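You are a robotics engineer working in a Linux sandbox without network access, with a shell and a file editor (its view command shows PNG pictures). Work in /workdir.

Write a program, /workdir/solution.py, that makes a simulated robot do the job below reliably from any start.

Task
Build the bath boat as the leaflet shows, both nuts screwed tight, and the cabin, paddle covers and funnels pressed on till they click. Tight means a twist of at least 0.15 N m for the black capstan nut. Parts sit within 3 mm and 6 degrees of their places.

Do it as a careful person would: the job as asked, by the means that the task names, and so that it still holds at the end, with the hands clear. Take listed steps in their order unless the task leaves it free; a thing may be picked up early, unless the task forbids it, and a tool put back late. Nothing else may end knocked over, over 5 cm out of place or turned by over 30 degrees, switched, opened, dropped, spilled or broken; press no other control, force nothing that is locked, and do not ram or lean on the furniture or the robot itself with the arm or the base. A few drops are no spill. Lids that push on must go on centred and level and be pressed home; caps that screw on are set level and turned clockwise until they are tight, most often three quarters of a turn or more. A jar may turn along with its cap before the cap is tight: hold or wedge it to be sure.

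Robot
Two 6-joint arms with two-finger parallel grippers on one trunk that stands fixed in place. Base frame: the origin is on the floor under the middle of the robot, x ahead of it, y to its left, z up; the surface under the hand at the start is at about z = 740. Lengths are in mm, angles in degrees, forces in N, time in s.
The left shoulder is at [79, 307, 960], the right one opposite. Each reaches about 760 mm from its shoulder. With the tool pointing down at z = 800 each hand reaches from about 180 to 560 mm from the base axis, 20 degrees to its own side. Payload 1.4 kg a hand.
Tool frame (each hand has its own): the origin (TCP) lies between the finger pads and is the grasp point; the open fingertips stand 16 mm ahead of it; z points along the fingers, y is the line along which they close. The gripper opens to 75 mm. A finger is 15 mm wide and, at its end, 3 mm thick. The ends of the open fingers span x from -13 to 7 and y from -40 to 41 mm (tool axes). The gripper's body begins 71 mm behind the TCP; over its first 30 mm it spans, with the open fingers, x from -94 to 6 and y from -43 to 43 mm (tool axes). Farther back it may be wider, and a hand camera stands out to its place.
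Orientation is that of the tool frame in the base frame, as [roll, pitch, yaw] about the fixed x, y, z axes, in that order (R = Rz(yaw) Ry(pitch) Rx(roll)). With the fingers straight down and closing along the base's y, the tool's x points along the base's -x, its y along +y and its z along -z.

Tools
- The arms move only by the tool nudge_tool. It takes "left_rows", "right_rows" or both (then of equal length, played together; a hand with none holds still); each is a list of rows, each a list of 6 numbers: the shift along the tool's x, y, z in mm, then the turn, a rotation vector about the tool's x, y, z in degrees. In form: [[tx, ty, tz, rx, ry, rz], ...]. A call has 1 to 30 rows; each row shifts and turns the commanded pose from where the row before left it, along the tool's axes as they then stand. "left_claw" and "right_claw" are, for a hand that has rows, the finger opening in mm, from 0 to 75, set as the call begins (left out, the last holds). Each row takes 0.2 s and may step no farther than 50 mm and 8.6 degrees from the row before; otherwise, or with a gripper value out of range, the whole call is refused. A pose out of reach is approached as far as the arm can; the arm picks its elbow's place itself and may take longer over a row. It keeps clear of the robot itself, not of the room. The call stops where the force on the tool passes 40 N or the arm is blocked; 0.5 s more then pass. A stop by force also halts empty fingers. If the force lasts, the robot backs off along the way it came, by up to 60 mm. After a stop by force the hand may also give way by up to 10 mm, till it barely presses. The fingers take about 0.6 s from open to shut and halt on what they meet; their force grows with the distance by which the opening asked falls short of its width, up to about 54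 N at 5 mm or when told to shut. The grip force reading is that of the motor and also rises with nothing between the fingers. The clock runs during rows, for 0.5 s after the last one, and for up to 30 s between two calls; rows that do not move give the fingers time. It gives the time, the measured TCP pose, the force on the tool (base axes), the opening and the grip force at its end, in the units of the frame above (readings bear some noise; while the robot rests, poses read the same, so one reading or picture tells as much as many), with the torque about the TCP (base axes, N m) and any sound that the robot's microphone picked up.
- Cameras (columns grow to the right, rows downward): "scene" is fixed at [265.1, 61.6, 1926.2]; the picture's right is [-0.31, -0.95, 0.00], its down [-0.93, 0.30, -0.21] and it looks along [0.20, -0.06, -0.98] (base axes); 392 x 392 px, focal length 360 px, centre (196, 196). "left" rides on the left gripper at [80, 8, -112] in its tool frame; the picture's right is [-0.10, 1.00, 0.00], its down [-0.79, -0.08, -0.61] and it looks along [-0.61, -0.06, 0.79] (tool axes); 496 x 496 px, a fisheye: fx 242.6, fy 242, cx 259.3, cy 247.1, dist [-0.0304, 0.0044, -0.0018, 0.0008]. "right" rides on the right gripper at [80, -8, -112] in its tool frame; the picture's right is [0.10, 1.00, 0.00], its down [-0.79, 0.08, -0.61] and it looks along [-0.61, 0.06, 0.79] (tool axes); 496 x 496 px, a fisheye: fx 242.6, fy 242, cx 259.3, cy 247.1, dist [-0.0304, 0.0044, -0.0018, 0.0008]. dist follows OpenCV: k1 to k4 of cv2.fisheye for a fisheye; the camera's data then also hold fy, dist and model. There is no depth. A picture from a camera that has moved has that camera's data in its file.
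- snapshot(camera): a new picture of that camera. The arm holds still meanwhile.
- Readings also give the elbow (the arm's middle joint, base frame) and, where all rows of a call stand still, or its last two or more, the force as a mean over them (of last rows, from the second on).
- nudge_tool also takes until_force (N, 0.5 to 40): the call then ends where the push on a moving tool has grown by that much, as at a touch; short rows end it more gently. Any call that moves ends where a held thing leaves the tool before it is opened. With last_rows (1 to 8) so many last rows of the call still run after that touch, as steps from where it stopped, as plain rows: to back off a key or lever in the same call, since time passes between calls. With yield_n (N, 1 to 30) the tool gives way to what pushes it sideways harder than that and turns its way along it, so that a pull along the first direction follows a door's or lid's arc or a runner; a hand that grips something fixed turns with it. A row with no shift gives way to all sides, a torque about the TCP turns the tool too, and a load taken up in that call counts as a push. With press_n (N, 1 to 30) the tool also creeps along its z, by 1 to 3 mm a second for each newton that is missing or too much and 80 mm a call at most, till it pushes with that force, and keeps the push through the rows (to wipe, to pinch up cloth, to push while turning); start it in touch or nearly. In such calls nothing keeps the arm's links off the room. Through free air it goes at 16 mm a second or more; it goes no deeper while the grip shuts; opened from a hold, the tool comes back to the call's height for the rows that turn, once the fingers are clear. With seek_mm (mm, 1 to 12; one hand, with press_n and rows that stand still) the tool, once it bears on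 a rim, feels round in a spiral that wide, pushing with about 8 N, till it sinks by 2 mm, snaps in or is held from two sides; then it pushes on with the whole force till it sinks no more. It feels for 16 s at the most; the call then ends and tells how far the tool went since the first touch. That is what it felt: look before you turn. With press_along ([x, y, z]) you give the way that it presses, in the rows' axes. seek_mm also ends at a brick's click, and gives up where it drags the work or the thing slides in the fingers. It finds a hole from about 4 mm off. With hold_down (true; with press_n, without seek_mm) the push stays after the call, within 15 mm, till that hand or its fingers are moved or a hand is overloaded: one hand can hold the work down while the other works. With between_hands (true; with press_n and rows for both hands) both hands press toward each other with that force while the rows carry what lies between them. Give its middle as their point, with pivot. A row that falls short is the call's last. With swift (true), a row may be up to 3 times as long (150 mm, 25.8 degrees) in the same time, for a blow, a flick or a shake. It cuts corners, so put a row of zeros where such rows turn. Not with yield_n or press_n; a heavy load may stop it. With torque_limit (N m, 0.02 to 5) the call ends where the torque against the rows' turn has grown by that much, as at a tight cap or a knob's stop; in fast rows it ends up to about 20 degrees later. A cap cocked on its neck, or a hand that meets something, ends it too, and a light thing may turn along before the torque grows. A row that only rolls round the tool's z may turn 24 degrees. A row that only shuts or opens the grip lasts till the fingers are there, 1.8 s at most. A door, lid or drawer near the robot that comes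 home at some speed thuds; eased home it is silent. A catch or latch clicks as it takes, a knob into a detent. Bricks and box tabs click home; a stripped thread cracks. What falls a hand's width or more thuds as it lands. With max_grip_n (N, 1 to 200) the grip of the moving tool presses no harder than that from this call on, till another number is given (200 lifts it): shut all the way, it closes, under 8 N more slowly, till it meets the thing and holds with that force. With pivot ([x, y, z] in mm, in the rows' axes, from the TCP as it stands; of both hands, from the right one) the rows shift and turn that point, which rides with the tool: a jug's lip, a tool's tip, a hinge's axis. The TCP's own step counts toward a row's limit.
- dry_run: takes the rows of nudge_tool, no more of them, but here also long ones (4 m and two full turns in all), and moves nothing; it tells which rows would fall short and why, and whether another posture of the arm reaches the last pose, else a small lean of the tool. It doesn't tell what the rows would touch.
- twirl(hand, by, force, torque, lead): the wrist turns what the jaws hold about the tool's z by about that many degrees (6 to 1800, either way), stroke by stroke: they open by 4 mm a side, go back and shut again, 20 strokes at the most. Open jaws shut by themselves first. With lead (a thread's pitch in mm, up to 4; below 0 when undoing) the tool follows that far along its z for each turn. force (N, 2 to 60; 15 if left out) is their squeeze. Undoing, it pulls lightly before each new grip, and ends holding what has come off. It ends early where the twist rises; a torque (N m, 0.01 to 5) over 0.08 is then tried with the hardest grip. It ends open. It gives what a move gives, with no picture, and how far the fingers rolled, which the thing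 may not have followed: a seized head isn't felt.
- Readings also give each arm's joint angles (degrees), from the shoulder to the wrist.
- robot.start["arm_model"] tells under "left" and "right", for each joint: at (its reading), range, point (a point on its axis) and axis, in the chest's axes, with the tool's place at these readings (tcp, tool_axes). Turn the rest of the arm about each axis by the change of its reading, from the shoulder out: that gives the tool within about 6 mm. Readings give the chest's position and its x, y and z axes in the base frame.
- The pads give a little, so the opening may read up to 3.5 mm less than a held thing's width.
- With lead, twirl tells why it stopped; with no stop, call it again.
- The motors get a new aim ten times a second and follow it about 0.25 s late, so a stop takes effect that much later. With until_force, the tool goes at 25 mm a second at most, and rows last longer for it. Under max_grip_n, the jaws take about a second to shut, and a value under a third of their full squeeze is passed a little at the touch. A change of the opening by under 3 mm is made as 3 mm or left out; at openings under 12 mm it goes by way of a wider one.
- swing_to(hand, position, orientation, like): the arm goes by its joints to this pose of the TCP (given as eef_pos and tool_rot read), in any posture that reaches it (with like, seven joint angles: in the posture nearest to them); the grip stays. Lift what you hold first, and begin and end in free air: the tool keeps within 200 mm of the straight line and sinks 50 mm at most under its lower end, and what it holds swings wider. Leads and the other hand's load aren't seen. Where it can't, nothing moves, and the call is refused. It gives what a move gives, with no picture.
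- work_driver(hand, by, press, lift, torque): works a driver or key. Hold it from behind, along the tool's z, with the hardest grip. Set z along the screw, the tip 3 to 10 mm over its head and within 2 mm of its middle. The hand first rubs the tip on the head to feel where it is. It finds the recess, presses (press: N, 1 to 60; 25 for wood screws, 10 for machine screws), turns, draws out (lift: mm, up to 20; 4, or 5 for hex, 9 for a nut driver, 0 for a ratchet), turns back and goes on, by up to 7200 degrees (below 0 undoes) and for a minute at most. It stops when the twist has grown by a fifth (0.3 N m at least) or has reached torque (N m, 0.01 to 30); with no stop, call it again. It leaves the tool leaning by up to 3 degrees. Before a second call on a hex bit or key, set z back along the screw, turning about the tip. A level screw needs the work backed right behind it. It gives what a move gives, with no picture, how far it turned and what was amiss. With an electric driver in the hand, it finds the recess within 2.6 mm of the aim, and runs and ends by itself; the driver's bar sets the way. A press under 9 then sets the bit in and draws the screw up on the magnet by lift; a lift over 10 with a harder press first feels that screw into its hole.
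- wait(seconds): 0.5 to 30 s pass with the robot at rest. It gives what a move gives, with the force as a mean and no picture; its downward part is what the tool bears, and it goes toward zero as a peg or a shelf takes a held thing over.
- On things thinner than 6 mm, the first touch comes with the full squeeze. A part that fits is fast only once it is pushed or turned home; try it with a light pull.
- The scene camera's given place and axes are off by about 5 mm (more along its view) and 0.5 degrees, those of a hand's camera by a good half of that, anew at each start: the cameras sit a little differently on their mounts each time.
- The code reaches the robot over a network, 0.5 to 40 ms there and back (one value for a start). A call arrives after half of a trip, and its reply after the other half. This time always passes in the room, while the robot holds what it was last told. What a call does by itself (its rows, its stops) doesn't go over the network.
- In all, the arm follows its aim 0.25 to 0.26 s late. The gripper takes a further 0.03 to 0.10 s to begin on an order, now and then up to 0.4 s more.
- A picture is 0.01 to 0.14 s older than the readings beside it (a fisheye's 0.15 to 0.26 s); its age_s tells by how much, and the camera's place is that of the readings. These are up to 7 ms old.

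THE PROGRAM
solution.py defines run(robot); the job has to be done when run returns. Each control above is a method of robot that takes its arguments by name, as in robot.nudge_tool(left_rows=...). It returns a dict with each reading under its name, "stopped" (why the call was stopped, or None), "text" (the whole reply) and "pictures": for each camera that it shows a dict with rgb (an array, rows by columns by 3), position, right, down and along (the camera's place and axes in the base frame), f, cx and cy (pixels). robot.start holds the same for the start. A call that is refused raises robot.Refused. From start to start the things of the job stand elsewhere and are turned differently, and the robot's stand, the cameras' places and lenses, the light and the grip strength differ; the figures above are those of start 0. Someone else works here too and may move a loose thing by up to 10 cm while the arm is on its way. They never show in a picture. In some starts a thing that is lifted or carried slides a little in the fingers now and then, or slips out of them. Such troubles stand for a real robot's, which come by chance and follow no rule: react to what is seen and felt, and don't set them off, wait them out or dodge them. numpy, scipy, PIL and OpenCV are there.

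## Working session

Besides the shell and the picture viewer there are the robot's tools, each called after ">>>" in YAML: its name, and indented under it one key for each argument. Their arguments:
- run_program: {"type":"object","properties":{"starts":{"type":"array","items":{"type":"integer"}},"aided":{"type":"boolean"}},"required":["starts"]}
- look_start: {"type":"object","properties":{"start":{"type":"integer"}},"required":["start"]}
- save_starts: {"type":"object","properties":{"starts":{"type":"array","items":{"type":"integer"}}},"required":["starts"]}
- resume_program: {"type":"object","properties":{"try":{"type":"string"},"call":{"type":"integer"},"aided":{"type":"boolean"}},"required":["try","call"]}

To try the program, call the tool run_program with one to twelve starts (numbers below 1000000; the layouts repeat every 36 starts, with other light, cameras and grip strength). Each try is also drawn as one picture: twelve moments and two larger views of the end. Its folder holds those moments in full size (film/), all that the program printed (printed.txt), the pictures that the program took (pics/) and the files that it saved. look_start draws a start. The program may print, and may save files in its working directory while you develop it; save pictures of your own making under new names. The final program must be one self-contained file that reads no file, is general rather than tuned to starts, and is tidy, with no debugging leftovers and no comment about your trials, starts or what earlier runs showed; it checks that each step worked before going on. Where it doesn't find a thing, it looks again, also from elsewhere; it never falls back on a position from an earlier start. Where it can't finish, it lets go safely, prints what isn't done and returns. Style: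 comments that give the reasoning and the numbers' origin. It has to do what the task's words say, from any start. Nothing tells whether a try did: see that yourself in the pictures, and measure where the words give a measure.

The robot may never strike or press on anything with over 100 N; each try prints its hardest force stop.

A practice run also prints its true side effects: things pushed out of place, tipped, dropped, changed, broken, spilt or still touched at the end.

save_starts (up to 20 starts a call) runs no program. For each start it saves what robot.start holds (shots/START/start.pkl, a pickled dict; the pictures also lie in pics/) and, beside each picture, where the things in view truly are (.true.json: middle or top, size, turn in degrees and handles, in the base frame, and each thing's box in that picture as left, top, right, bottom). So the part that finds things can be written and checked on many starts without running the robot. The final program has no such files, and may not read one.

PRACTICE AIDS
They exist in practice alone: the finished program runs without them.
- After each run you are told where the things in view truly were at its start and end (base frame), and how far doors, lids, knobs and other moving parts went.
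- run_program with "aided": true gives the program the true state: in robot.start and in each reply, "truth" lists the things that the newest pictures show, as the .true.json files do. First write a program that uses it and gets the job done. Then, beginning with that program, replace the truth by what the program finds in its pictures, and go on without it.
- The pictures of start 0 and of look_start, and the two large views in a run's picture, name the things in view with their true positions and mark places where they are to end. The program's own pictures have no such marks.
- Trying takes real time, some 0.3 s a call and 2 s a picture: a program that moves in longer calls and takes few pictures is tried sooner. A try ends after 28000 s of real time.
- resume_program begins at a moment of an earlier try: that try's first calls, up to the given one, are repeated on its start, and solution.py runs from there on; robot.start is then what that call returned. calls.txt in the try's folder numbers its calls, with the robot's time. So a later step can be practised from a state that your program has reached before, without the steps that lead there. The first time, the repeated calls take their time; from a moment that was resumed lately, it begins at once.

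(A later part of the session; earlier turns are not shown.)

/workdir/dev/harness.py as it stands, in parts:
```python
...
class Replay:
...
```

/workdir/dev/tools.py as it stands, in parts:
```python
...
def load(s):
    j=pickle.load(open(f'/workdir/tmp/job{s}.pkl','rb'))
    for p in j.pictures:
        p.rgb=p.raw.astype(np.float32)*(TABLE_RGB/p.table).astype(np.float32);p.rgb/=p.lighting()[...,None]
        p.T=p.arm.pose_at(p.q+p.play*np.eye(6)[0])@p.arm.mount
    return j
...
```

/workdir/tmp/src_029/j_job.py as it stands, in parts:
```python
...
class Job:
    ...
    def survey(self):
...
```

>>> run_program:
  starts: [4,8,9,11,12,13,14,15]
  aided: true

```text
start 4: the program ran to its end; ended at 1834 s after 919 calls; force stops 0; side effects: none; picture: runs/029_start4/film.png
truly, at the start (base frame, mm): blue boat hull middle [471.0, 118.0, 770.0], turned 97.0 degrees; steel ballast bar middle [284.0, -331.0, 750.0], turned -108.0 degrees; orange paddle wheels middle [536.0, -211.0, 774.0], turned -103.0 degrees; yellow rudder middle [303.0, -51.0, 745.0], turned -109.0 degrees; brown boat deck middle [629.0, 153.0, 751.0], turned -94.0 degrees; teal cabin roof middle [606.0, 397.0, 748.0], turned -175.0 degrees; cream wheelhouse middle [367.0, -22.0, 754.0], turned 105.0 degrees; white mast middle [541.0, -299.0, 787.0], turned -103.0 degrees; life ring middle [374.0, 243.0, 745.0], turned 80.0 degrees; black capstan nut middle [303.0, 127.0, 749.0], turned 58.0 degrees; black capstan nut middle [431.0, 463.0, 749.0], turned -170.0 degrees; red paddle cover middle [544.0, 466.0, 749.0], turned 6.0 degrees; green paddle cover middle [352.0, 320.0, 749.0], turned -173.0 degrees; white boat cabin middle [406.0, -303.0, 760.0],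 turned 98.0 degrees; yellow boat funnel middle [280.0, -136.0, 751.0], turned 10.0 degrees; yellow boat funnel middle [641.0, -185.0, 751.0], turned 84.0 degrees
truly, at the end (base frame, mm): blue boat hull middle [385.0, -9.0, 770.0], turned 84.0 degrees; orange paddle wheels middle [387.0, -2.0, 771.0], turned -96.0 degrees; yellow rudder middle [369.0, -157.0, 769.0], turned 84.0 degrees; brown boat deck middle [388.0, 8.0, 791.0], turned 84.0 degrees; teal cabin roof middle [388.0, 3.0, 828.0], turned 83.0 degrees; cream wheelhouse middle [392.0, 35.0, 839.0], turned 173.0 degrees; white mast middle [400.0, 120.0, 825.0], turned 94.0 degrees; life ring middle [375.0, -117.0, 791.0], turned 103.0 degrees; black capstan nut middle [395.0, 82.0, 795.0], turned -85.0 degrees; black capstan nut middle [378.0, -77.0, 795.0], turned -43.0 degrees; red paddle cover middle [346.0, 3.0, 795.0], turned 84.0 degrees; green paddle cover middle [427.0, -6.0, 795.0], turned 84.0 degrees; white boat cabin middle [387.0, 3.0, 812.0], turned 83.0 degrees; yellow boat funnel middle [387.0, 1.0, 846.0], turned 62.0 degrees; yellow boat funnel middle [384.0, -27.0, 846.0], turned -60.0 degrees; wooden parts holder middle [529.0, -248.0, 758.0], turned -101.0 degrees
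0:62 1:97 2:146 3:178 4:211 5:262 6:363 7:476 8:565 9:603 10:662 11:691 12:755 13:826 14:855 15:884 16:917 17:919
failed []

start 8: the program ran to its end; ended at 2634 s after 1216 calls; force stops 0; side effects: boat cabin on the floor; picture: runs/029_start8/film.png
truly, at the start (base frame, mm): blue boat hull middle [575.0, 30.0, 770.0], turned -78.0 degrees; steel ballast bar middle [479.0, -117.0, 750.0], turned 101.0 degrees; orange paddle wheels middle [717.0, -230.0, 774.0], turned -96.0 degrees; yellow rudder middle [578.0, -354.0, 745.0], turned -133.0 degrees; brown boat deck middle [695.0, 87.0, 751.0], turned 98.0 degrees; teal cabin roof middle [574.0, 320.0, 748.0], turned 101.0 degrees; cream wheelhouse middle [435.0, -377.0, 754.0], turned 15.0 degrees; white mast middle [733.0, -316.0, 787.0], turned -96.0 degrees; life ring middle [379.0, 276.0, 745.0], turned 69.0 degrees; black capstan nut middle [469.0, 78.0, 749.0], turned 47.0 degrees; black capstan nut middle [436.0, 273.0, 749.0], turned -37.0 degrees; red paddle cover middle [369.0, 399.0, 749.0], turned 67.0 degrees; green paddle cover middle [450.0, 172.0, 749.0], turned 135.0 degrees; white boat cabin middle [411.0, -41.0, 760.0], turned -95.0 degrees; yellow boat funnel middle [616.0, -413.0, 751.0], turned -125.0 degrees; yellow boat funnel middle [385.0, -186.0, 751.0], turned 82.0 degrees
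truly, at the end (base frame, mm): blue boat hull middle [403.0, 23.0, 770.0], turned -77.0 degrees; orange paddle wheels middle [405.0, 17.0, 771.0], turned -77.0 degrees; yellow rudder middle [370.0, 169.0, 769.0], turned 103.0 degrees; brown boat deck middle [408.0, 7.0, 791.0], turned -77.0 degrees; teal cabin roof middle [574.0, 320.0, 748.0], turned 101.0 degrees; cream wheelhouse middle [435.0, -377.0, 754.0], turned 15.0 degrees; white mast middle [733.0, -318.0, 787.0], turned -96.0 degrees; life ring middle [380.0, 130.0, 791.0], turned 111.0 degrees; black capstan nut middle [424.0, -65.0, 795.0], turned 180.0 degrees; black capstan nut middle [388.0, 91.0, 795.0], turned -176.0 degrees; red paddle cover middle [445.0, 26.0, 795.0], turned -77.0 degrees; green paddle cover middle [366.0, 8.0, 795.0], turned -77.0 degrees; white boat cabin middle [578.0, -84.0, 26.0], turned -42.0 degrees; yellow boat funnel middle [616.0, -413.0, 751.0], turned -125.0 degrees; yellow boat funnel middle [385.0, -186.0, 751.0], turned 82.0 degrees
0:62 1:80 2:141 3:172 4:201 5:269 6:377 7:511 8:771 9:845 10:923 11:923 12:923 13:923 14:923 15:955 16:1215 17:1216
failed ['cabin', 'mast']

start 9: the program ran to its end; ended at 2114 s after 1147 calls; force stops 0; side effects: none; picture: runs/029_start9/film.png
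truly, at the start (base frame, mm): blue boat hull middle [424.0, -6.0, 770.0], turned -95.0 degrees; steel ballast bar middle [331.0, -336.0, 750.0], turned -90.0 degrees; orange paddle wheels middle [487.0, -306.0, 774.0], turned -93.0 degrees; yellow rudder middle [414.0, -216.0, 745.0], turned 83.0 degrees; brown boat deck middle [540.0, 34.0, 751.0], turned -92.0 degrees; teal cabin roof middle [598.0, 373.0, 748.0], turned 95.0 degrees; cream wheelhouse middle [401.0, -283.0, 754.0], turned -102.0 degrees; white mast middle [508.0, -391.0, 787.0], turned -93.0 degrees; life ring middle [292.0, -42.0, 745.0], turned 168.0 degrees; black capstan nut middle [351.0, 125.0, 749.0], turned -66.0 degrees; black capstan nut middle [316.0, 332.0, 749.0], turned 11.0 degrees; red paddle cover middle [376.0, 458.0, 749.0], turned 145.0 degrees; green paddle cover middle [296.0, 187.0, 749.0], turned -87.0 degrees; white boat cabin middle [236.0, -236.0, 760.0], turned -71.0 degrees; yellow boat funnel middle [296.0, -148.0, 751.0], turned -62.0 degrees; yellow boat funnel middle [393.0, -432.0, 751.0], turned 2.0 degrees
truly, at the end (base frame, mm): blue boat hull middle [403.0, 5.0, 770.0], turned -102.0 degrees; orange paddle wheels middle [402.0, -1.0, 771.0], turned -101.0 degrees; yellow rudder middle [432.0, 151.0, 769.0], turned 78.0 degrees; brown boat deck middle [399.0, -12.0, 791.0], turned -101.0 degrees; teal cabin roof middle [401.0, -7.0, 828.0], turned -102.0 degrees; cream wheelhouse middle [394.0, -39.0, 839.0], turned -12.0 degrees; white mast middle [377.0, -122.0, 825.0], turned 136.0 degrees; life ring middle [425.0, 112.0, 791.0], turned -42.0 degrees; black capstan nut middle [417.0, 73.0, 795.0], turned 137.0 degrees; black capstan nut middle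 [385.0, -84.0, 795.0], turned 102.0 degrees; red paddle cover middle [441.0, -10.0, 795.0], turned -101.0 degrees; green paddle cover middle [361.0, 6.0, 795.0], turned -101.0 degrees; white boat cabin middle [401.0, -6.0, 812.0], turned -102.0 degrees; yellow boat funnel middle [407.0, 24.0, 846.0], turned -71.0 degrees; yellow boat funnel middle [401.0, -4.0, 846.0], turned -74.0 degrees; wooden parts holder middle [485.0, -345.0, 758.0], turned -93.0 degrees
0:63 1:82 2:151 3:180 4:228 5:259 6:366 7:467 8:547 9:612 10:676 11:725 12:799 13:879 14:923 15:1112 16:1144 17:1147
failed []

start 11: the program ran to its end; ended at 1957 s after 981 calls; force stops 0; side effects: none; picture: runs/029_start11/film.png
truly, at the start (base frame, mm): blue boat hull middle [452.0, -116.0, 770.0], turned 45.0 degrees; steel ballast bar middle [247.0, -315.0, 750.0], turned 82.0 degrees; orange paddle wheels middle [481.0, -364.0, 774.0], turned -133.0 degrees; yellow rudder middle [364.0, -579.0, 745.0], turned -165.0 degrees; brown boat deck middle [642.0, -119.0, 751.0], turned -98.0 degrees; teal cabin roof middle [610.0, 163.0, 748.0], turned 122.0 degrees; cream wheelhouse middle [634.0, -430.0, 754.0], turned 144.0 degrees; white mast middle [442.0, -442.0, 787.0], turned -133.0 degrees; life ring middle [446.0, 313.0, 745.0], turned -162.0 degrees; black capstan nut middle [493.0, 197.0, 749.0], turned 153.0 degrees; black capstan nut middle [526.0, 295.0, 749.0], turned 80.0 degrees; red paddle cover middle [751.0, 139.0, 749.0], turned 82.0 degrees; green paddle cover middle [567.0, 363.0, 749.0], turned 126.0 degrees; white boat cabin middle [323.0, -420.0, 760.0], turned -108.0 degrees; yellow boat funnel middle [475.0, -585.0, 751.0], turned 124.0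 degrees; yellow boat funnel middle [322.0, -320.0, 751.0], turned -174.0 degrees
truly, at the end (base frame, mm): blue boat hull middle [406.0, 9.0, 770.0], turned 85.0 degrees; orange paddle wheels middle [406.0, 16.0, 771.0], turned -95.0 degrees; yellow rudder middle [393.0, -139.0, 769.0], turned 85.0 degrees; brown boat deck middle [408.0, 26.0, 791.0], turned 85.0 degrees; teal cabin roof middle [408.0, 21.0, 828.0], turned 85.0 degrees; cream wheelhouse middle [411.0, 53.0, 839.0], turned -95.0 degrees; white mast middle [418.0, 138.0, 825.0], turned -139.0 degrees; life ring middle [398.0, -101.0, 791.0], turned 42.0 degrees; black capstan nut middle [400.0, -60.0, 795.0], turned -100.0 degrees; black capstan nut middle [414.0, 100.0, 795.0], turned -130.0 degrees; red paddle cover middle [367.0, 20.0, 795.0], turned 83.0 degrees; green paddle cover middle [448.0, 12.0, 795.0], turned 85.0 degrees; white boat cabin middle [408.0, 20.0, 812.0], turned 85.0 degrees; yellow boat funnel middle [408.0, 18.0, 846.0], turned 73.0 degrees; yellow boat funnel middle [405.0, -10.0, 846.0], turned -78.0 degrees; wooden parts holder middle [454.0, -394.0, 758.0], turned -133.0 degrees
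0:62 1:80 2:137 3:165 4:212 5:269 6:394 7:523 8:590 9:634 10:697 11:721 12:785 13:890 14:920 15:948 16:979 17:981
failed []

start 12: the program ran to its end; ended at 1954 s after 1041 calls; force stops 0; side effects: none; picture: runs/029_start12/film.png
truly, at the start (base frame, mm): blue boat hull middle [408.0, 145.0, 770.0], turned -88.0 degrees; steel ballast bar middle [340.0, -166.0, 750.0], turned -92.0 degrees; orange paddle wheels middle [537.0, -156.0, 774.0], turned -60.0 degrees; yellow rudder middle [433.0, -250.0, 745.0], turned 112.0 degrees; brown boat deck middle [520.0, 151.0, 751.0], turned -93.0 degrees; teal cabin roof middle [253.0, 220.0, 748.0], turned -72.0 degrees; cream wheelhouse middle [287.0, -275.0, 754.0], turned -131.0 degrees; white mast middle [601.0, -216.0, 787.0], turned -60.0 degrees; life ring middle [532.0, 379.0, 745.0], turned 157.0 degrees; black capstan nut middle [386.0, 509.0, 749.0], turned 160.0 degrees; black capstan nut middle [269.0, 443.0, 749.0], turned 117.0 degrees; red paddle cover middle [221.0, 570.0, 749.0], turned 110.0 degrees; green paddle cover middle [270.0, 368.0, 749.0], turned -105.0 degrees; white boat cabin middle [261.0, 66.0, 760.0], turned -111.0 degrees; yellow boat funnel middle [538.0, -39.0, 751.0], turned -139.0 degrees; yellow boat funnel middle [341.0, -77.0, 751.0], turned -135.0 degrees
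truly, at the end (base frame, mm): blue boat hull middle [441.0, 35.0, 770.0], turned -82.0 degrees; orange paddle wheels middle [441.0, 27.0, 771.0], turned -82.0 degrees; yellow rudder middle [421.0, 182.0, 769.0], turned 97.0 degrees; brown boat deck middle [443.0, 17.0, 791.0], turned -82.0 degrees; teal cabin roof middle [443.0, 23.0, 828.0], turned -82.0 degrees; cream wheelhouse middle [448.0, -9.0, 839.0], turned 99.0 degrees; white mast middle [459.0, -94.0, 825.0], turned -52.0 degrees; life ring middle [427.0, 144.0, 791.0], turned -76.0 degrees; black capstan nut middle [432.0, 103.0, 795.0], turned 28.0 degrees; black capstan nut middle [453.0, -55.0, 795.0], turned -151.0 degrees; red paddle cover middle [482.0, 33.0, 795.0], turned -82.0 degrees; green paddle cover middle [402.0, 22.0, 795.0], turned -82.0 degrees; white boat cabin middle [442.0, 23.0, 812.0], turned -82.0 degrees; yellow boat funnel middle [442.0, 25.0, 846.0], turned -70.0 degrees; yellow boat funnel middle [438.0, 53.0, 846.0], turned 77.0 degrees; wooden parts holder middle [556.0, -189.0, 758.0], turned -60.0 degrees
0:62 1:79 2:130 3:158 4:258 5:287 6:384 7:518 8:610 9:662 10:756 11:784 12:843 13:936 14:965 15:997 16:1038 17:1041
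failed []

start 13: the program ran to its end; ended at 3079 s after 1307 calls; force stops 0; side effects: none; picture: runs/029_start13/film.png
truly, at the start (base frame, mm): blue boat hull middle [411.0, 108.0, 770.0], turned -92.0 degrees; steel ballast bar middle [314.0, -76.0, 750.0], turned -107.0 degrees; orange paddle wheels middle [564.0, -241.0, 774.0], turned -83.0 degrees; yellow rudder middle [325.0, 13.0, 745.0], turned -39.0 degrees; brown boat deck middle [533.0, 24.0, 751.0], turned 97.0 degrees; teal cabin roof middle [586.0, 368.0, 748.0], turned -105.0 degrees; cream wheelhouse middle [434.0, -273.0, 754.0], turned -120.0 degrees; white mast middle [598.0, -322.0, 787.0], turned -83.0 degrees; life ring middle [388.0, 368.0, 745.0], turned -173.0 degrees; black capstan nut middle [374.0, 481.0, 749.0], turned -156.0 degrees; black capstan nut middle [483.0, 386.0, 749.0], turned 148.0 degrees; red paddle cover middle [262.0, 231.0, 749.0], turned 174.0 degrees; green paddle cover middle [276.0, 434.0, 749.0], turned -151.0 degrees; white boat cabin middle [400.0, -200.0, 760.0], turned 15.0 degrees; yellow boat funnel middle [287.0, 159.0, 751.0], turned 112.0 degrees; yellow boat funnel middle [710.0, -226.0, 751.0], turned -88.0 degrees
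truly, at the end (base frame, mm): blue boat hull middle [552.0, -1.0, 770.0], turned -134.0 degrees; orange paddle wheels middle [547.0, -5.0, 771.0], turned -134.0 degrees; yellow rudder middle [654.0, 106.0, 769.0], turned 47.0 degrees; brown boat deck middle [541.0, -14.0, 791.0], turned -134.0 degrees; teal cabin roof middle [586.0, 368.0, 748.0], turned -105.0 degrees; cream wheelhouse middle [434.0, -273.0, 754.0], turned -120.0 degrees; white mast middle [598.0, -322.0, 787.0], turned -83.0 degrees; life ring middle [388.0, 368.0, 745.0], turned -173.0 degrees; black capstan nut middle [600.0, 49.0, 795.0], turned 5.0 degrees; black capstan nut middle [489.0, -67.0, 795.0], turned 17.0 degrees; red paddle cover middle [482.0, 275.0, 749.0], turned -129.0 degrees; green paddle cover middle [518.0, 22.0, 795.0], turned -135.0 degrees; white boat cabin middle [545.0, -10.0, 812.0], turned -134.0 degrees; yellow boat funnel middle [287.0, 159.0, 751.0], turned 112.0 degrees; yellow boat funnel middle [710.0, -226.0, 751.0], turned -88.0 degrees; bath boat leaflet middle [769.0, 74.0, 873.0], turned -79.0 degrees
0:63 1:99 2:151 3:180 4:323 5:373 6:480 7:653 8:772 9:830 TooLong()
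failed []

start 14: the program ran to its end; ended at 1935 s after 1007 calls; force stops 0; side effects: none; picture: runs/029_start14/film.png
truly, at the start (base frame, mm): blue boat hull middle [387.0, -62.0, 770.0], turned -94.0 degrees; steel ballast bar middle [372.0, -325.0, 750.0], turned -150.0 degrees; orange paddle wheels middle [510.0, -315.0, 774.0], turned -86.0 degrees; yellow rudder middle [299.0, -299.0, 745.0], turned 115.0 degrees; brown boat deck middle [501.0, -68.0, 751.0], turned -91.0 degrees; teal cabin roof middle [550.0, 289.0, 748.0], turned 175.0 degrees; cream wheelhouse middle [316.0, -546.0, 754.0], turned -9.0 degrees; white mast middle [540.0, -397.0, 787.0], turned -86.0 degrees; life ring middle [290.0, -27.0, 745.0], turned -155.0 degrees; black capstan nut middle [710.0, 188.0, 749.0], turned 169.0 degrees; black capstan nut middle [350.0, 296.0, 749.0], turned 129.0 degrees; red paddle cover middle [490.0, 186.0, 749.0], turned -71.0 degrees; green paddle cover middle [362.0, 174.0, 749.0], turned -104.0 degrees; white boat cabin middle [471.0, -556.0, 760.0], turned -69.0 degrees; yellow boat funnel middle [271.0, -236.0, 751.0], turned -82.0 degrees; yellow boat funnel middle [386.0, -407.0, 751.0], turned 153.0 degrees
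truly, at the end (base frame, mm): blue boat hull middle [392.0, -9.0, 770.0], turned -90.0 degrees; orange paddle wheels middle [392.0, -15.0, 771.0], turned -90.0 degrees; yellow rudder middle [392.0, 139.0, 769.0], turned 92.0 degrees; brown boat deck middle [393.0, -25.0, 791.0], turned -90.0 degrees; teal cabin roof middle [392.0, -21.0, 828.0], turned -91.0 degrees; cream wheelhouse middle [392.0, -53.0, 839.0], turned 179.0 degrees; white mast middle [394.0, -137.0, 825.0], turned 104.0 degrees; life ring middle [395.0, 102.0, 791.0], turned 25.0 degrees; black capstan nut middle [392.0, -100.0, 795.0], turned 94.0 degrees; black capstan nut middle [392.0, 60.0, 795.0], turned -45.0 degrees; red paddle cover middle [434.0, -15.0, 795.0], turned -90.0 degrees; green paddle cover middle [352.0, -15.0, 795.0], turned -90.0 degrees; white boat cabin middle [393.0, -19.0, 812.0], turned -90.0 degrees; yellow boat funnel middle [393.0, -17.0, 846.0], turned -69.0 degrees; yellow boat funnel middle [393.0, 11.0, 846.0], turned -158.0 degrees; wooden parts holder middle [513.0, -355.0, 758.0], turned -86.0 degrees
0:62 1:80 2:106 3:137 4:164 5:193 6:300 7:526 8:591 9:657 10:701 11:744 12:816 13:901 14:931 15:967 16:1005 17:1007
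failed []

start 15: the program ran to its end; ended at 2308 s after 1261 calls; force stops 0; side effects: none; picture: runs/029_start15/film.png
truly, at the start (base frame, mm): blue boat hull middle [501.0, 54.0, 770.0], turned -98.0 degrees; steel ballast bar middle [365.0, -208.0, 750.0], turned 37.0 degrees; orange paddle wheels middle [504.0, -298.0, 774.0], turned -85.0 degrees; yellow rudder middle [636.0, -355.0, 745.0], turned 38.0 degrees; brown boat deck middle [587.0, -40.0, 751.0], turned -100.0 degrees; teal cabin roof middle [473.0, 462.0, 748.0], turned 113.0 degrees; cream wheelhouse middle [363.0, -472.0, 754.0], turned -121.0 degrees; white mast middle [536.0, -380.0, 787.0], turned -85.0 degrees; life ring middle [402.0, 204.0, 745.0], turned 99.0 degrees; black capstan nut middle [679.0, 218.0, 749.0], turned -113.0 degrees; black capstan nut middle [384.0, 140.0, 749.0], turned 96.0 degrees; red paddle cover middle [433.0, 294.0, 749.0], turned 148.0 degrees; green paddle cover middle [325.0, 70.0, 749.0], turned -168.0 degrees; white boat cabin middle [413.0, 56.0, 760.0], turned -98.0 degrees; yellow boat funnel middle [405.0, -68.0, 751.0], turned -174.0 degrees; yellow boat funnel middle [375.0, -126.0, 751.0], turned 98.0 degrees
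truly, at the end (base frame, mm): blue boat hull middle [440.0, 12.0, 770.0], turned -93.0 degrees; orange paddle wheels middle [438.0, 4.0, 771.0], turned -93.0 degrees; yellow rudder middle [448.0, 160.0, 769.0], turned 87.0 degrees; brown boat deck middle [438.0, -5.0, 791.0], turned -93.0 degrees; teal cabin roof middle [439.0, 0.0, 828.0], turned -93.0 degrees; cream wheelhouse middle [438.0, -32.0, 839.0], turned -3.0 degrees; white mast middle [432.0, -117.0, 825.0], turned 159.0 degrees; life ring middle [447.0, 122.0, 791.0], turned -75.0 degrees; black capstan nut middle [435.0, -79.0, 795.0], turned 135.0 degrees; black capstan nut middle [444.0, 81.0, 795.0], turned -88.0 degrees; red paddle cover middle [480.0, 3.0, 795.0], turned -92.0 degrees; green paddle cover middle [398.0, 8.0, 795.0], turned -93.0 degrees; white boat cabin middle [439.0, 1.0, 812.0], turned -93.0 degrees; yellow boat funnel middle [439.0, 3.0, 846.0], turned -70.0 degrees; yellow boat funnel middle [440.0, 31.0, 846.0], turned -73.0 degrees; wooden parts holder middle [505.0, -339.0, 758.0], turned -88.0 degrees
0:62 1:135 2:218 3:246 4:298 5:327 6:511 7:639 8:699 9:773 10:839 11:892 12:953 13:1059 14:1093 15:1223 16:1258 17:1261
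failed []
```

```bash
cd /workdir && for s in 4 8 9 11 12 13 14 15; do echo "-- $s"; awk '/^==/{st=$2} /SETBACK/{print st": "$0}' runs/029_start$s/log.txt | cut -c1-130 | uniq -c; done
```

```text
-- 4
-- 8
      1 7:   SETBACK the fingers missed the second nut
     10 8:   SETBACK the cabin is nowhere to be seen
      1 10:   SETBACK stopped in row 6 (left hand): the held thing left the tool; the commanded pose is now the measured one
     10 16:   SETBACK the mast is nowhere to be seen
-- 9
      2 2:   SETBACK the fingers missed the rudder
      2 15:   SETBACK the life ring does not go on
-- 11
-- 12
      1 4:   SETBACK the ballast bar does not sit right
      1 4:   SETBACK the fingers missed the ballast bar
      1 8:   SETBACK the fingers missed the cabin
-- 13
      1 4:   SETBACK the ballast bar does not go on
      1 8:   SETBACK the boat is not where it was
      1 10:   SETBACK the red cover is nowhere to be seen
      1 10:   SETBACK the red cover gets no nearer to its place
      2 10:   SETBACK the red cover is nowhere to be seen
      1 10:   SETBACK the red cover gets no nearer to its place
-- 14
      1 7:   SETBACK the second nut does not go on
      1 9:   SETBACK the fingers missed the green cover
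      1 9:   SETBACK the green cover is not where it was
-- 15
      2 13:   SETBACK the second funnel does not click
      1 15:   SETBACK the life ring does not go on
```

```bash
cd /workdir && cat dev/lg; dev/lg 029_8 8 | head -70 | cut -c1-200
```

```text
#!/bin/bash
# lg RUN STEP [grep -v pattern]
awk -v s="$2" '/^== /{on=($2==s)} on' /workdir/runs/${1/_/_start}/log.txt | grep -Ev "${3:-ZZZ}" | sed -E 's/ +/ /g; s/\[ /[/g; s/ \]/]/g; s/([0-9])\.([] ])/\1\2/g' | cut -c1-${W:-110}
== 8 cabin call 511
 find cabin call 511
 sightings cabin [(0.21, 351, 200, 766), (0.11, 362, -102, 760), (0.08, 182, -200, 766), (0.08, 347, 44, 766),
 sightings cabin [(0.11, 341, 182, 812)]
 sightings cabin [(0.13, 351, 200, 766), (0.13, 362, -102, 760), (0.08, 182, -200, 766), (0.03, 277, -473, 760
 sightings cabin []
 sightings cabin [(0.13, 352, 200, 766), (0.13, 362, -102, 760), (0.08, 182, -200, 766), (0.03, 277, -473, 760
 sightings cabin []
 sightings cabin [(0.13, 352, 200, 766), (0.13, 362, -102, 760), (0.08, 182, -200, 766), (0.03, 277, -473, 760
 sightings cabin []
 sightings cabin [(0.13, 352, 200, 766), (0.12, 362, -102, 760), (0.08, 182, -201, 766), (0.03, 277, -473, 760
 sightings cabin []
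 sightings cabin [(0.15, 352, 200, 766), (0.08, 183, -201, 766), (0.03, 277, -473, 760)]
 sightings cabin []
 sightings cabin [(0.08, 341, 165, 759), (0.03, 277, -473, 760), (0.02, 281, -365, 766)]
 sightings cabin []
 sightings cabin [(0.08, 341, 165, 759)]
 sightings cabin []
 sightings cabin [(0.08, 341, 165, 759)]
 sightings cabin []
 sightings cabin [(0.08, 341, 165, 759)]
 sightings cabin []
 sightings cabin [(0.08, 341, 165, 759)]
 sightings cabin []
 SETBACK the cabin is nowhere to be seen
 find cabin call 537
 sightings cabin [(0.21, 351, 200, 766), (0.13, 361, -99, 759), (0.1, 344, 62, 766), (0.08, 182, -203, 766)]
 sightings cabin [(0.1, 341, 181, 811)]
 sightings cabin [(0.14, 351, 200, 766), (0.13, 359, -101, 759), (0.09, 182, -206, 767)]
 sightings cabin []
 sightings cabin [(0.14, 351, 200, 766), (0.13, 359, -100, 759), (0.08, 184, -194, 766)]
 sightings cabin []
 sightings cabin [(0.14, 351, 200, 766), (0.14, 361, -100, 759), (0.08, 184, -193, 766)]
 sightings cabin []
 sightings cabin [(0.14, 351, 200, 766), (0.13, 360, -99, 759), (0.08, 182, -203, 766)]
 sightings cabin []
 sightings cabin [(0.15, 351, 200, 766), (0.08, 182, -203, 766)]
 sightings cabin []
 sightings cabin [(0.15, 346, -61, 759), (0.08, 359, -142, 759), (0.07, 340, 168, 759), (0.02, 286, -370, 766)
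 sightings cabin []
 sightings cabin [(0.15, 346, -61, 759), (0.07, 340, 168, 759), (0.07, 359, -142, 759)]
 sightings cabin []
 sightings cabin [(0.15, 346, -61, 759), (0.07, 340, 168, 759), (0.07, 359, -142, 759)]
 sightings cabin []
 sightings cabin [(0.15, 346, -61, 759), (0.07, 340, 168, 759), (0.07, 359, -142, 759)]
 sightings cabin []
 sightings cabin [(0.15, 346, -61, 759), (0.07, 340, 168, 759), (0.07, 359, -142, 759)]
 sightings cabin []
 SETBACK the cabin is nowhere to be seen
 find cabin call 563
 sightings cabin [(0.21, 351, 200, 766), (0.13, 182, -188, 766), (0.12, 361, -82, 758), (0.06, 339, 59, 766), 
 sightings cabin [(0.09, 342, 175, 811)]
 sightings cabin [(0.14, 351, 200, 766), (0.14, 182, -186, 765), (0.12, 361, -83, 758), (0.03, 283, -481, 759)
 sightings cabin []
 sightings cabin [(0.14, 351, 200, 766), (0.13, 182, -188, 766), (0.12, 361, -82, 758), (0.03, 283, -481, 759)
 sightings cabin []
 sightings cabin [(0.13, 351, 200, 766), (0.13, 182, -188, 766), (0.12, 361, -82, 758), (0.03, 283, -481, 759)
 sightings cabin []
 sightings cabin [(0.14, 351, 200, 766), (0.13, 182, -188, 766), (0.12, 361, -82, 758), (0.03, 283, -481, 759)
 sightings cabin []
 sightings cabin [(0.16, 351, 200, 766), (0.13, 182, -188, 766), (0.03, 283, -481, 759)]
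 sightings cabin []
 sightings cabin [(0.15, 347, -60, 759), (0.08, 341, 161, 759), (0.03, 281, -365, 766), (0.03, 283, -481, 759)
 sightings cabin []
 sightings cabin [(0.14, 347, -60, 759), (0.08, 341, 161, 759)]
 sightings cabin []
 sightings cabin [(0.14, 347, -60, 759), (0.08, 341, 161, 759)]
 sightings cabin []
 sightings cabin [(0.14, 347, -60, 759), (0.08, 341, 161, 759)]
 sightings cabin []
```

```bash
cd /workdir && dev/lg 029_8 0 "see " | head -24; dev/lg 029_8 1; cat dev/cl.py; cat dev/mv.py
```

```text
== 0 survey call 0
 sightings deck [(0.86, 704, 84, 749)]
 sightings wheels [(0.6, 726, -233, 774)]
 sightings rudder [(0.85, 585, -355, 743), (0.43, 631, -417, 744), (0.39, 394, -185, 744), (0.06, 951, 107, 74
 sightings cabin [(0.09, 868, 242, 758), (0.05, 398, -20, 767), (0.03, 394, -316, 766), (0.0, 273, -169, 768)]
 sightings green cover [(0.89, 459, 172, 749), (0.06, 927, 94, 753)]
 sightings red cover [(0.93, 380, 401, 748)]
 sightings roof [(0.83, 586, 320, 747)]
 sightings first nut [(0.67, 446, 274, 749), (0.65, 478, 77, 749), (0.07, 395, -176, 749)]
 sightings first funnel [(0.65, 391, -186, 750), (0.59, 622, -414, 750), (0.3, 581, -356, 750)]
 sightings life ring [(0.71, 389, 278, 745), (0.23, 372, 387, 744), (0.11, 1062, -120, 744), (0.05, 958, -93, 
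 sightings mast []
 sightings ballast bar [(0.85, 486, -117, 750), (0.28, 414, -70, 749), (0.22, 419, -32, 750)]
 sightings wheelhouse [(0.84, 440, -376, 752), (0.14, 440, -11, 753), (0.0, 383, -351, 754)]
 cpu 34
== 1 moor call 62
 pick hull left at [584 30] lean 30 w 4 skew 0 cost 2.6 call 62
 #64 see l hull 1.27/937
 #66 see l hull 1.30/779
 #70 see l hull 1.20/726
 held: span 3.8 pinch [1.1 -0.1 8.3] planned [-0 0 8] turned [0.1 0.3 -0.1]
 put hull at [392 17] lean 30 call 70
 #71 {'heard': 'thud'}
 #72 see l hull 1.22/732
 #80 see l hull 1.30/792
 cpu 2
# python3 cl.py RUN a b [names]: calls with pose, force, truth
from tools import *
run,a,b=sys.argv[1],int(sys.argv[2]),int(sys.argv[3]);side=None
with open(f'/workdir/runs/{run}/calls.pkl','rb') as f:
    for i in range(b+1):
        n,kw,r=pickle.load(f)
        side=kw.get('hand') or kw.get('camera') or ('left' if 'left_rows' in kw else 'right')
        if i<a: continue
        if n=='snapshot':
            print(i,'snap',' '.join(f"{k} {t['centre']} y{t['yaw']:.0f} t{t['tilt']}" for k in sys.argv[4:] for t in r.get('truth',[]) if k in t['name']))
        else: print(i,n[:5],side[0],len(kw.get(side+'_rows',[])),r[side+'_eef_pos'],r[side+'_tool_rot'],'F',r.get(side+'_mean force',r[side+'_force']),'w',r[side+'_grip_width'],r['stopped'] or '',r.get('heard') or '')
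# things that jumped between two pictures without having been held
from tools import *
import glob,re
for d in sorted(glob.glob(f'/workdir/runs/{sys.argv[1]}*')):
    log=open(d+'/log.txt').read();picks=[(int(c),n) for n,c in re.findall(r' pick (.*?) (?:left|right) .* call (\d+)',log)];last={};o=[]
    try:
      with open(d+'/calls.pkl','rb') as f:
        i=-1
        while True:
            n,kw,r=pickle.load(f);i+=1
            cur=[p for c,p in picks if c<i][-1:] or ['']
            for t in r.get('truth') or []:
                k=t['name'];c=np.array(t.get('centre',(0,0,0)))
                two='nut' in k or 'funnel' in k
                if k in last and not two and np.linalg.norm(c-last[k][1])>12 and c[2]<790:
                    held=[p for cc,p in picks if last[k][0]-25<cc<i-8 and p in NAMES.get(k,[])] or (cur[0] in NAMES.get(k,[]) and i>[c for c,p in picks if c<i][-1]+7)
                    if not held: o.append(f'{last[k][0]}-{i} {k.split()[-1]} {np.linalg.norm(c-last[k][1]):.0f} (at {cur[0].split()[-1:] })')
                last[k]=i,c
    except (EOFError,FileNotFoundError): pass
    print(d[-11:],o)
```

View /workdir/runs/029_start8/film.png

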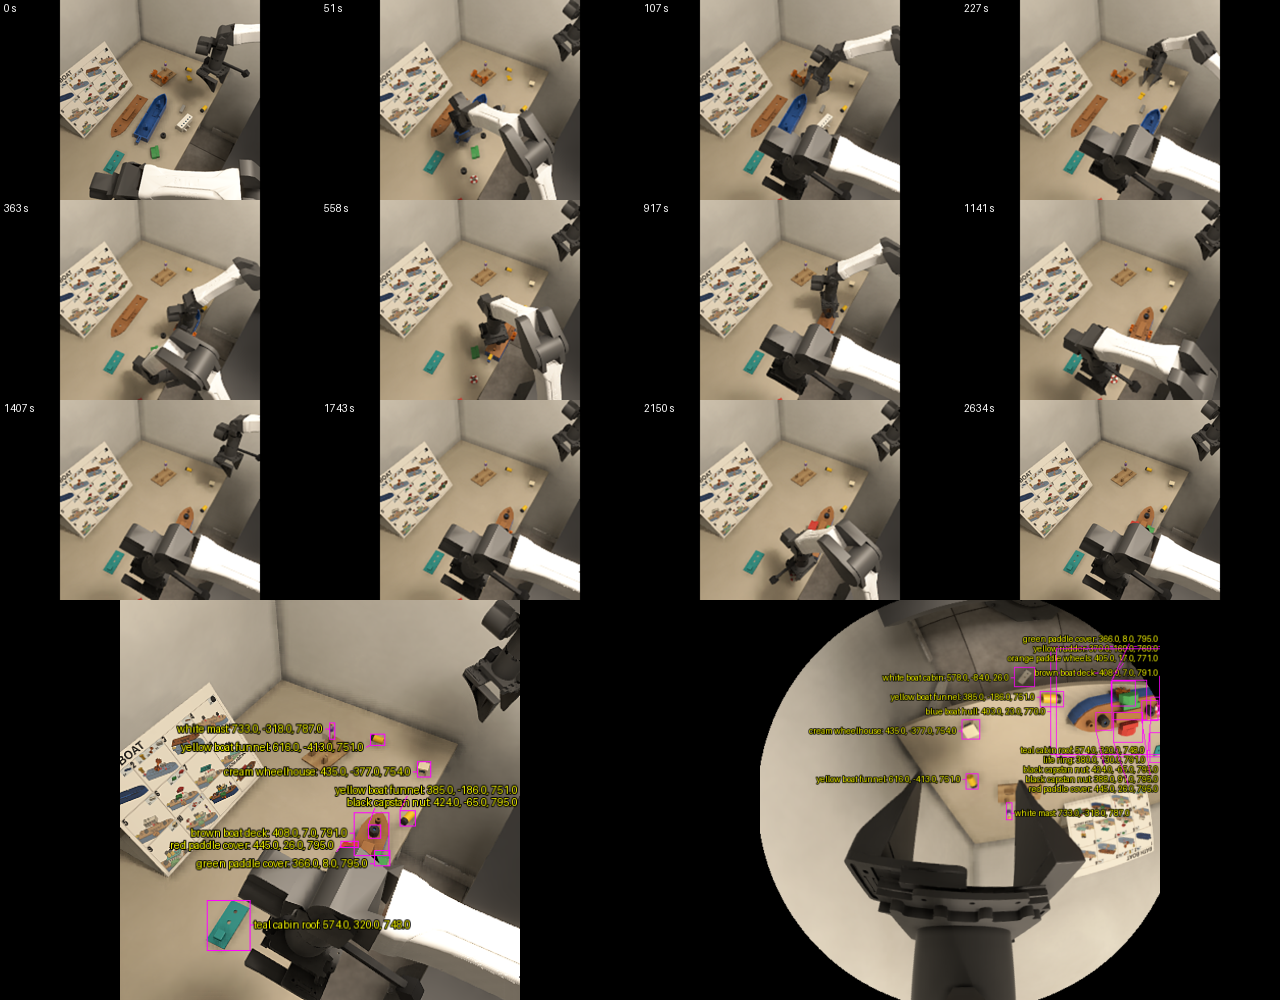

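```bash
cd /workdir && dev/lg 028_8 0 "see " | grep -E "cabin|mast"; for s in 4 9 11 12 13 14 15; do dev/lg 029_$s 0 | grep sightings | sed -E 's/ sightings (.*) \[\(([0-9.]+),.*/\1 \2/' | sed -E 's/^(first|green|red|life|ballast) //' | tr '\n' ' '; echo; done; for s in 1 2 3 4 6 7 10; do dev/lg 028_$s 0 | grep sightings | sed -E 's/ sightings (.*) \[\(([0-9.]+),.*/\1 \2/' | sed -E 's/^(first|green|red|life|ballast) //'| tr '\n' ' '; echo; done; ls dev; cat dev/tools.py; cat dev/t_f.py
```

```text
 sightings cabin [(0.75, 420, -39, 759), (0.12, 407, 749, 767), (0.03, 353, 17, 759), (0.03, 390, -253, 766), 
 sightings mast []
deck 0.81 wheels 0.63 rudder 0.75 cabin 0.82 cover 0.89 cover 0.86 roof 0.84 nut 0.9 funnel 0.78 ring 0.65 mast 0.78 bar 0.82 wheelhouse 0.58 
deck 0.85 wheels 0.61 rudder 0.65 cabin 0.69 cover 0.86 cover 0.86 roof 0.83 nut 0.82 funnel 0.78 ring 0.77 mast 0.81 bar 0.76 wheelhouse 0.04 
deck 0.83 wheels 0.64 rudder 0.82 cabin 0.9 cover 0.88 cover 0.86 roof 0.86 nut 0.89 funnel 0.71 ring 0.73 mast 0.84 bar 0.77 wheelhouse 0.69 
deck 0.74 wheels 0.66 rudder 0.66 cabin 0.81 cover 0.86 cover 0.86 roof 0.91 nut 0.87 funnel 0.85 ring 0.67 mast 0.78 bar 0.78 wheelhouse 0.59 
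deck 0.86 wheels 0.58 rudder 0.81 cabin 0.82 cover 0.62 cover 0.76 roof 0.75 nut 0.81 funnel 0.86 ring 0.72 mast 0.62 bar 0.87 wheelhouse 0.62 
deck 0.84 wheels 0.6 rudder 0.7 cabin 0.74 cover 0.74 cover 0.82 roof 0.84 nut 0.76 funnel 0.87 ring 0.84 mast 0.74 bar 0.75 wheelhouse 0.66 
deck 0.66 wheels 0.62 rudder 0.8 cabin 0.67 cover 0.87 cover 0.84 roof 0.8 nut 0.78 funnel 0.92 ring 0.57 mast 0.77 bar 0.8 wheelhouse 0.56 
deck 0.84 wheels 0.63 rudder 0.7 cabin 0.84 cover 0.82 cover 0.84 roof 0.84 nut 0.92 funnel 0.82 ring 0.72 mast 0.84 bar 0.86 wheelhouse 0.85 
deck 0.83 wheels 0.63 rudder 0.81 cabin 0.93 cover 0.75 cover 0.82 roof 0.9 nut 0.78 funnel 0.81 ring 0.39 mast 0.79 bar 0.78 wheelhouse 0.64 
deck 0.83 wheels 0.55 rudder 0.79 cabin 0.88 cover 0.89 cover 0.74 roof 0.86 nut 0.77 funnel 0.76 ring 0.67 mast 0.86 bar 0.84 wheelhouse 0.63 
deck 0.81 wheels 0.58 rudder 0.79 cabin 0.82 cover 0.89 cover 0.89 roof 0.86 nut 0.91 funnel 0.78 ring 0.7 mast 0.75 bar 0.8 wheelhouse 0.6 
deck 0.78 wheels 0.59 rudder 0.9 cabin 0.79 cover 0.92 cover 0.83 roof 0.86 nut 0.9 funnel 0.87 ring 0.65 mast 0.8 bar 0.66 wheelhouse 0.58 
deck 0.8 wheels 0.56 rudder 0.73 cabin 0.61 cover 0.91 cover 0.78 roof 0.84 nut 0.78 funnel 0.86 ring 0.41 mast 0.81 bar 0.81 wheelhouse 0.51 
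deck 0.79 wheels 0.64 rudder 0.69 cabin 0.59 cover 0.76 cover 0.86 roof 0.94 nut 0.65 funnel 0.8 ring 0.71 mast 0.76 bar 0.81 wheelhouse 0.64 
__pycache__
an1.py
armfit.py
boot.py
bt.py
build.py
cal1.py
cal2.py
cal3.py
cal4.py
cal5.py
cal6.py
cal7.py
cal8.py
cg.py
cl.py
ds.py
e1.py
ed.py
fg.py
fs.py
harness.py
jq.py
kin.py
last
lay.py
lens.py
lg
lib.py
lk.py
m2.py
m3.py
m4.py
measure.py
mv.py
pk.py
pk2.py
rw.py
shapes_param.py
show.py
spy.py
sub.py
t_a.py
t_acc.py
t_b.py
t_body.py
t_c.py
t_col.py
t_d.py
t_e.py
t_ed.py
t_f.py
t_find.py
t_g.py
t_h.py
t_i.py
t_j.py
t_k.py
t_l.py
t_m.py
t_mount.py
t_n.py
t_o.py
t_obs.py
t_p.py
t_q.py
t_r.py
t_s.py
t_sc.py
t_show.py
t_t.py
t_top.py
t_u.py
t_v.py
t_world.py
tail_body.py
tail_close.py
tail_id.py
tail_nut.py
tail_nut2.py
tail_steps.py
tail_survey.py
tools.py
vis.py
from vis import *
from harness import *
from j_job import *
NAMES={'blue boat hull':['hull'],'steel ballast bar':['ballast bar'],'orange paddle wheels':['wheels'],'yellow rudder':['rudder'],'brown boat deck':['deck'],'teal cabin roof':['roof'],'cream wheelhouse':['wheelhouse'],'white mast':['mast'],'life ring':['life ring'],'black capstan nut':['first nut','second nut'],'red paddle cover':['red cover'],'green paddle cover':['green cover'],'white boat cabin':['cabin'],'yellow boat funnel':['first funnel','second funnel']}
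def load(s):
    j=pickle.load(open(f'/workdir/tmp/job{s}.pkl','rb'))
    for p in j.pictures:
        p.rgb=p.raw.astype(np.float32)*(TABLE_RGB/p.table).astype(np.float32);p.rgb/=p.lighting()[...,None]
        p.T=p.arm.pose_at(p.q+p.play*np.eye(6)[0])@p.arm.mount
    return j
def truths(s):
    D={}
    for t in truth(s):
        D[[n for n in NAMES[t['name']] if n not in D][0]]=t
    return D
def true_poses(t,thing):
    c=np.array(t['centre']);n=thing.name;Z=turn(z=t['yaw']);Rs=[Z]
    if 'cover' in n: Rs=[Z,Z@turn(z=180)]
    if t['tilt']>20:
        if 'funnel' in n: Rs=[turn(z=a)@turn(y=90) for a in range(0,360,15)]
        else: Rs=[Z@turn(x=a*t['tilt']) for a in(1,-1)]
    return [frame(R,c)@shift(*-thing.shape.middle) for R in Rs]
from tools import *
ims=[]
for s in map(int,sys.argv[1:]):
    j=Job(Replay(f'013_start{s}'));t0=time.time();j.survey();t1=time.time();j.take_stock();TR=truths(s)
    print('==',s,round(t1-t0),round(time.time()-t1))
    for th in j.things[:-1]:
        if th.T is None: print(th.name,'MISSING',end='|');continue
        c=[np.array(t['centre']) for n,t in TR.items() if n.split()[-1]==th.name.split()[-1]]
        print(th.name[-6:],min([th.middle()-x for x in c],key=np.linalg.norm).round().astype(int) if c else None,end='|')
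    H=j.table.relief().height
    im=np.dstack([j.table.room*90+(H-740)*3,j.table.ground*120+(H-740)*2,(H>740)*200]).clip(0,255).astype(np.uint8)[::-1,::-1]
    ims.append(im)
    j.robot=j.world.robot=None
    for a in j.world.arms: a.robot=None
    for p in j.pictures: p.maps={};p.rgb=None
    pickle.dump(j,open(f'/workdir/tmp/job{s}.pkl','wb'))
out(grid(ims,2))
```

```bash
cd /workdir/dev && cat vis.py | head -60; ls -la ../runs/029_start8 ../runs/028_start8 | head -70; cat > sv.py <<'E'
# python3 sv.py RUN...: cut the survey's calls out of a run into tmp/sv/RUN.pkl
from harness import *
import sys,os
os.makedirs('/workdir/tmp/sv',exist_ok=True)
for run in sys.argv[1:]:
    try:
        with open(f'/workdir/runs/{run}/calls.pkl','rb') as f:
            os.makedirs(f'/workdir/runs/sv_{run}',exist_ok=True)
            with open(f'/workdir/runs/sv_{run}/calls.pkl','wb') as g:
                for i in range(64): pickle.dump(pickle.load(f),g)
    except FileNotFoundError: print('no',run)
E
python3 sv.py $(cd ../runs; ls -d 028* 029*)
```

```text
import sys;sys.path[:0]=['/workdir/src','/workdir/dev']
from c_vision import *
import pickle,json,time
np.set_printoptions(precision=2, suppress=True, linewidth=170)
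def overlay(pic,items,N=400,centre=None,half=None,others=(),res=False):
    Es=[Edges(pic,s,T,[x for x in list(items)+list(others) if x[0] is not s or x[1] is not T],1.0) for s,T in items]
    if centre is None:
        px=np.vstack([e.pixel for e in Es]+([] if len(Es[0].pixel) else [np.array([[0,0],[495,495.]])]));centre=(px.min(0)+px.max(0))/2;half=(px.max(0)-px.min(0)).max()/2+10
    k=N/(2*half);M=np.array([[k,0,N/2-k*centre[0]],[0,k,N/2-k*centre[1]]])
    im=cv2.warpAffine(np.clip(pic.rgb*1.15,0,255).astype(np.uint8),M,(N,N),flags=cv2.INTER_CUBIC)
    for e in Es:
        for p,b in zip(e.pixel@M[:,:2].T+M[:,2],e.border):
            x,y=int(round(p[0])),int(round(p[1]))
            if 0<=x<N and 0<=y<N: im[y,x]=(255,0,255) if b else (0,255,255)
    return im
def grid(ims,n):
    ims=list(ims)
    while len(ims)%n: ims.append(np.zeros_like(ims[0]))
    return np.vstack([np.hstack(ims[i:i+n]) for i in range(0,len(ims),n)])
def out(im,name='m'): cv2.imwrite(f'/workdir/tmp/{name}.png',np.ascontiguousarray(im[:,:,::-1]))
def label(im,t): cv2.putText(im,t,(3,14),0,0.45,(255,255,0),1,cv2.LINE_AA);return im
def truth(s):
    th={}
    for c in ['scene','left','right']:
        for t in json.load(open(f'/workdir/shots/{s}/pics/000_{c}.true.json'))['things']: th[(t['name'],tuple(t['centre']))]=t
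    return [th[k] for k in sorted(th)]
../runs/028_start8:
total 95472
drwxr-xr-x  4 agent agent     4096 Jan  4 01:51 .
drwxr-xr-x 64 agent agent     4096 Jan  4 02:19 ..
-rw-r--r--  1 agent agent 83522652 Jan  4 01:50 calls.pkl
-rw-r--r--  1 agent agent    18911 Jan  1  1970 calls.txt
drwxr-xr-x  2 agent agent     4096 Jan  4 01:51 film
-rw-r--r--  1 agent agent  1102711 Jan  1  1970 film.png
-rw-r--r--  1 agent agent    24869 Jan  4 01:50 log.txt
-rw-r--r--  1 agent agent  1531522 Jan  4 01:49 looks.pkl
drwxr-xr-x  2 agent agent    20480 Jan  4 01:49 pics
-rw-r--r--  1 agent agent      110 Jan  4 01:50 printed.txt
-rw-r--r--  1 agent agent   127469 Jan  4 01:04 solution.py
-rw-r--r--  1 agent agent  1134544 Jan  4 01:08 state0.pkl
-rw-r--r--  1 agent agent  1134133 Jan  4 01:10 state1.pkl
-rw-r--r--  1 agent agent  1134275 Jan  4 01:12 state2.pkl
-rw-r--r--  1 agent agent  1134813 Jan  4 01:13 state3.pkl
-rw-r--r--  1 agent agent  1134117 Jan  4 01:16 state4.pkl
-rw-r--r--  1 agent agent  1134829 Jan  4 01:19 state5.pkl
-rw-r--r--  1 agent agent  1134703 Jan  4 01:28 state6.pkl
-rw-r--r--  1 agent agent  1135002 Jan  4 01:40 state7.pkl
-rw-r--r--  1 agent agent  1135179 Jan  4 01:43 state8.pkl
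-rw-r--r--  1 agent agent  1135338 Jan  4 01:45 state9.pkl

../runs/029_start8:
total 166348
drwxr-xr-x  4 agent agent      4096 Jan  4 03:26 .
drwxr-xr-x 64 agent agent      4096 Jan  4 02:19 ..
-rw-r--r--  1 agent agent 147151964 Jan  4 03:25 calls.pkl
-rw-r--r--  1 agent agent     27769 Jan  1  1970 calls.txt
drwxr-xr-x  2 agent agent      4096 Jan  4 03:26 film
-rw-r--r--  1 agent agent   1086859 Jan  1  1970 film.png
-rw-r--r--  1 agent agent     40343 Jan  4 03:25 log.txt
-rw-r--r--  1 agent agent   1352045 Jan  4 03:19 looks.pkl
drwxr-xr-x  2 agent agent     36864 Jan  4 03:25 pics
-rw-r--r--  1 agent agent       141 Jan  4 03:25 printed.txt
-rw-r--r--  1 agent agent    130570 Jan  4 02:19 solution.py
-rw-r--r--  1 agent agent   1134252 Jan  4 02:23 state0.pkl
-rw-r--r--  1 agent agent   1134040 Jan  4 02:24 state1.pkl
-rw-r--r--  1 agent agent   1135201 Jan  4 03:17 state10.pkl
-rw-r--r--  1 agent agent   1135201 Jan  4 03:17 state11.pkl
-rw-r--r--  1 agent agent   1135201 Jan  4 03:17 state12.pkl
-rw-r--r--  1 agent agent   1135201 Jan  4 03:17 state13.pkl
-rw-r--r--  1 agent agent   1135201 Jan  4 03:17 state14.pkl
-rw-r--r--  1 agent agent   1134887 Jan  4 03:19 state15.pkl
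-rw-r--r--  1 agent agent   1135192 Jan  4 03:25 state16.pkl
-rw-r--r--  1 agent agent   1135203 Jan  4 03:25 state17.pkl
-rw-r--r--  1 agent agent   1134127 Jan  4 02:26 state2.pkl
-rw-r--r--  1 agent agent   1134241 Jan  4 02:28 state3.pkl
-rw-r--r--  1 agent agent   1134278 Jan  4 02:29 state4.pkl
-rw-r--r--  1 agent agent   1134682 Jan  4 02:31 state5.pkl
-rw-r--r--  1 agent agent   1134708 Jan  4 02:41 state6.pkl
-rw-r--r--  1 agent agent   1134847 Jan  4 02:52 state7.pkl
-rw-r--r--  1 agent agent   1134584 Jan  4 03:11 state8.pkl
-rw-r--r--  1 agent agent   1134876 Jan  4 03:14 state9.pkl
```

```bash
cd /workdir/dev && ls ../runs | tr '\n' ' '; ls ../tmp/*.pkl | tr '\n' ' '; cat > t_sv.py <<'E'
# replays surveys and pickles the job before take_stock, with the truth
from tools import *
for run in sys.argv[1:]:
    r=Replay('sv_'+run);j=Job(r);j.survey();TR={}
    for n,kw,x in r.L[:62]:
        for t in x.get('truth') or []: TR.setdefault((t['name'],tuple(np.round(np.array(t['centre'])/30))),t)
    j.truth=list(TR.values())
    j.robot=j.world.robot=None
    for a in j.world.arms: a.robot=None;a.reply=None
    for p in j.pictures: p.maps={};p.rgb=None
    pickle.dump(j,open(f'/workdir/tmp/job{run}.pkl','wb'));print(run,len(j.pictures))
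E
export OMP_NUM_THREADS=1; (python3 t_sv.py $(cd ../runs; ls -d 028*) & python3 t_sv.py $(cd ../runs; ls -d 029*); wait) | tr '\n' ' '
```

```text
002_start1 003_start0 004_start0 005_start0 006_start2 007_start3 008_start10 008_start14 008_start2 009_start10 009_start2 010_start9 011_start9 012_start1 012_start11 012_start4 012_start8 013_start1 013_start11 013_start16 013_start8 014_start4 014_start9 015_start9 016_start9 017_start9 018_start9 019_start9 020_start9 021_start9 022_start9 023_start9 024_start9 025_start0 025_start1 025_start2 025_start3 025_start5 025_start7 026_start0 026_start1 026_start2 026_start3 026_start5 026_start7 027_start0 028_start1 028_start10 028_start2 028_start3 028_start4 028_start6 028_start7 028_start8 029_start11 029_start12 029_start13 029_start14 029_start15 029_start4 029_start8 029_start9 sv_028_start1 sv_028_start10 sv_028_start2 sv_028_start3 sv_028_start4 sv_028_start6 sv_028_start7 sv_028_start8 sv_029_start11 sv_029_start12 sv_029_start13 sv_029_start14 sv_029_start15 sv_029_start4 sv_029_start8 sv_029_start9 ../tmp/acc026.pkl ../tmp/accR.pkl ../tmp/arm_006_start2.pkl ../tmp/arm_007_start3.pkl ../tmp/cal1.pkl ../tmp/cal4.pkl ../tmp/col.pkl ../tmp/fing.pkl ../tmp/ix_019_start9.pkl ../tmp/ix_022_start9.pkl ../tmp/ix_026_start0.pkl ../tmp/ix_026_start1.pkl ../tmp/ix_026_start2.pkl ../tmp/ix_026_start3.pkl ../tmp/ix_026_start5.pkl ../tmp/ix_026_start7.pkl ../tmp/job1.pkl ../tmp/job11.pkl ../tmp/job16.pkl ../tmp/job8.pkl ../tmp/obs.pkl ../tmp/par.pkl ../tmp/sc.pkl 028_start1 28 028_start10 28 028_start2 28 028_start3 28 028_start4 28 028_start6 28 028_start7 28 028_start8 28 029_start11 28 029_start12 28 029_start13 28 029_start14 28 029_start15 28 029_start4 28 029_start8 28 029_start9 28 
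```

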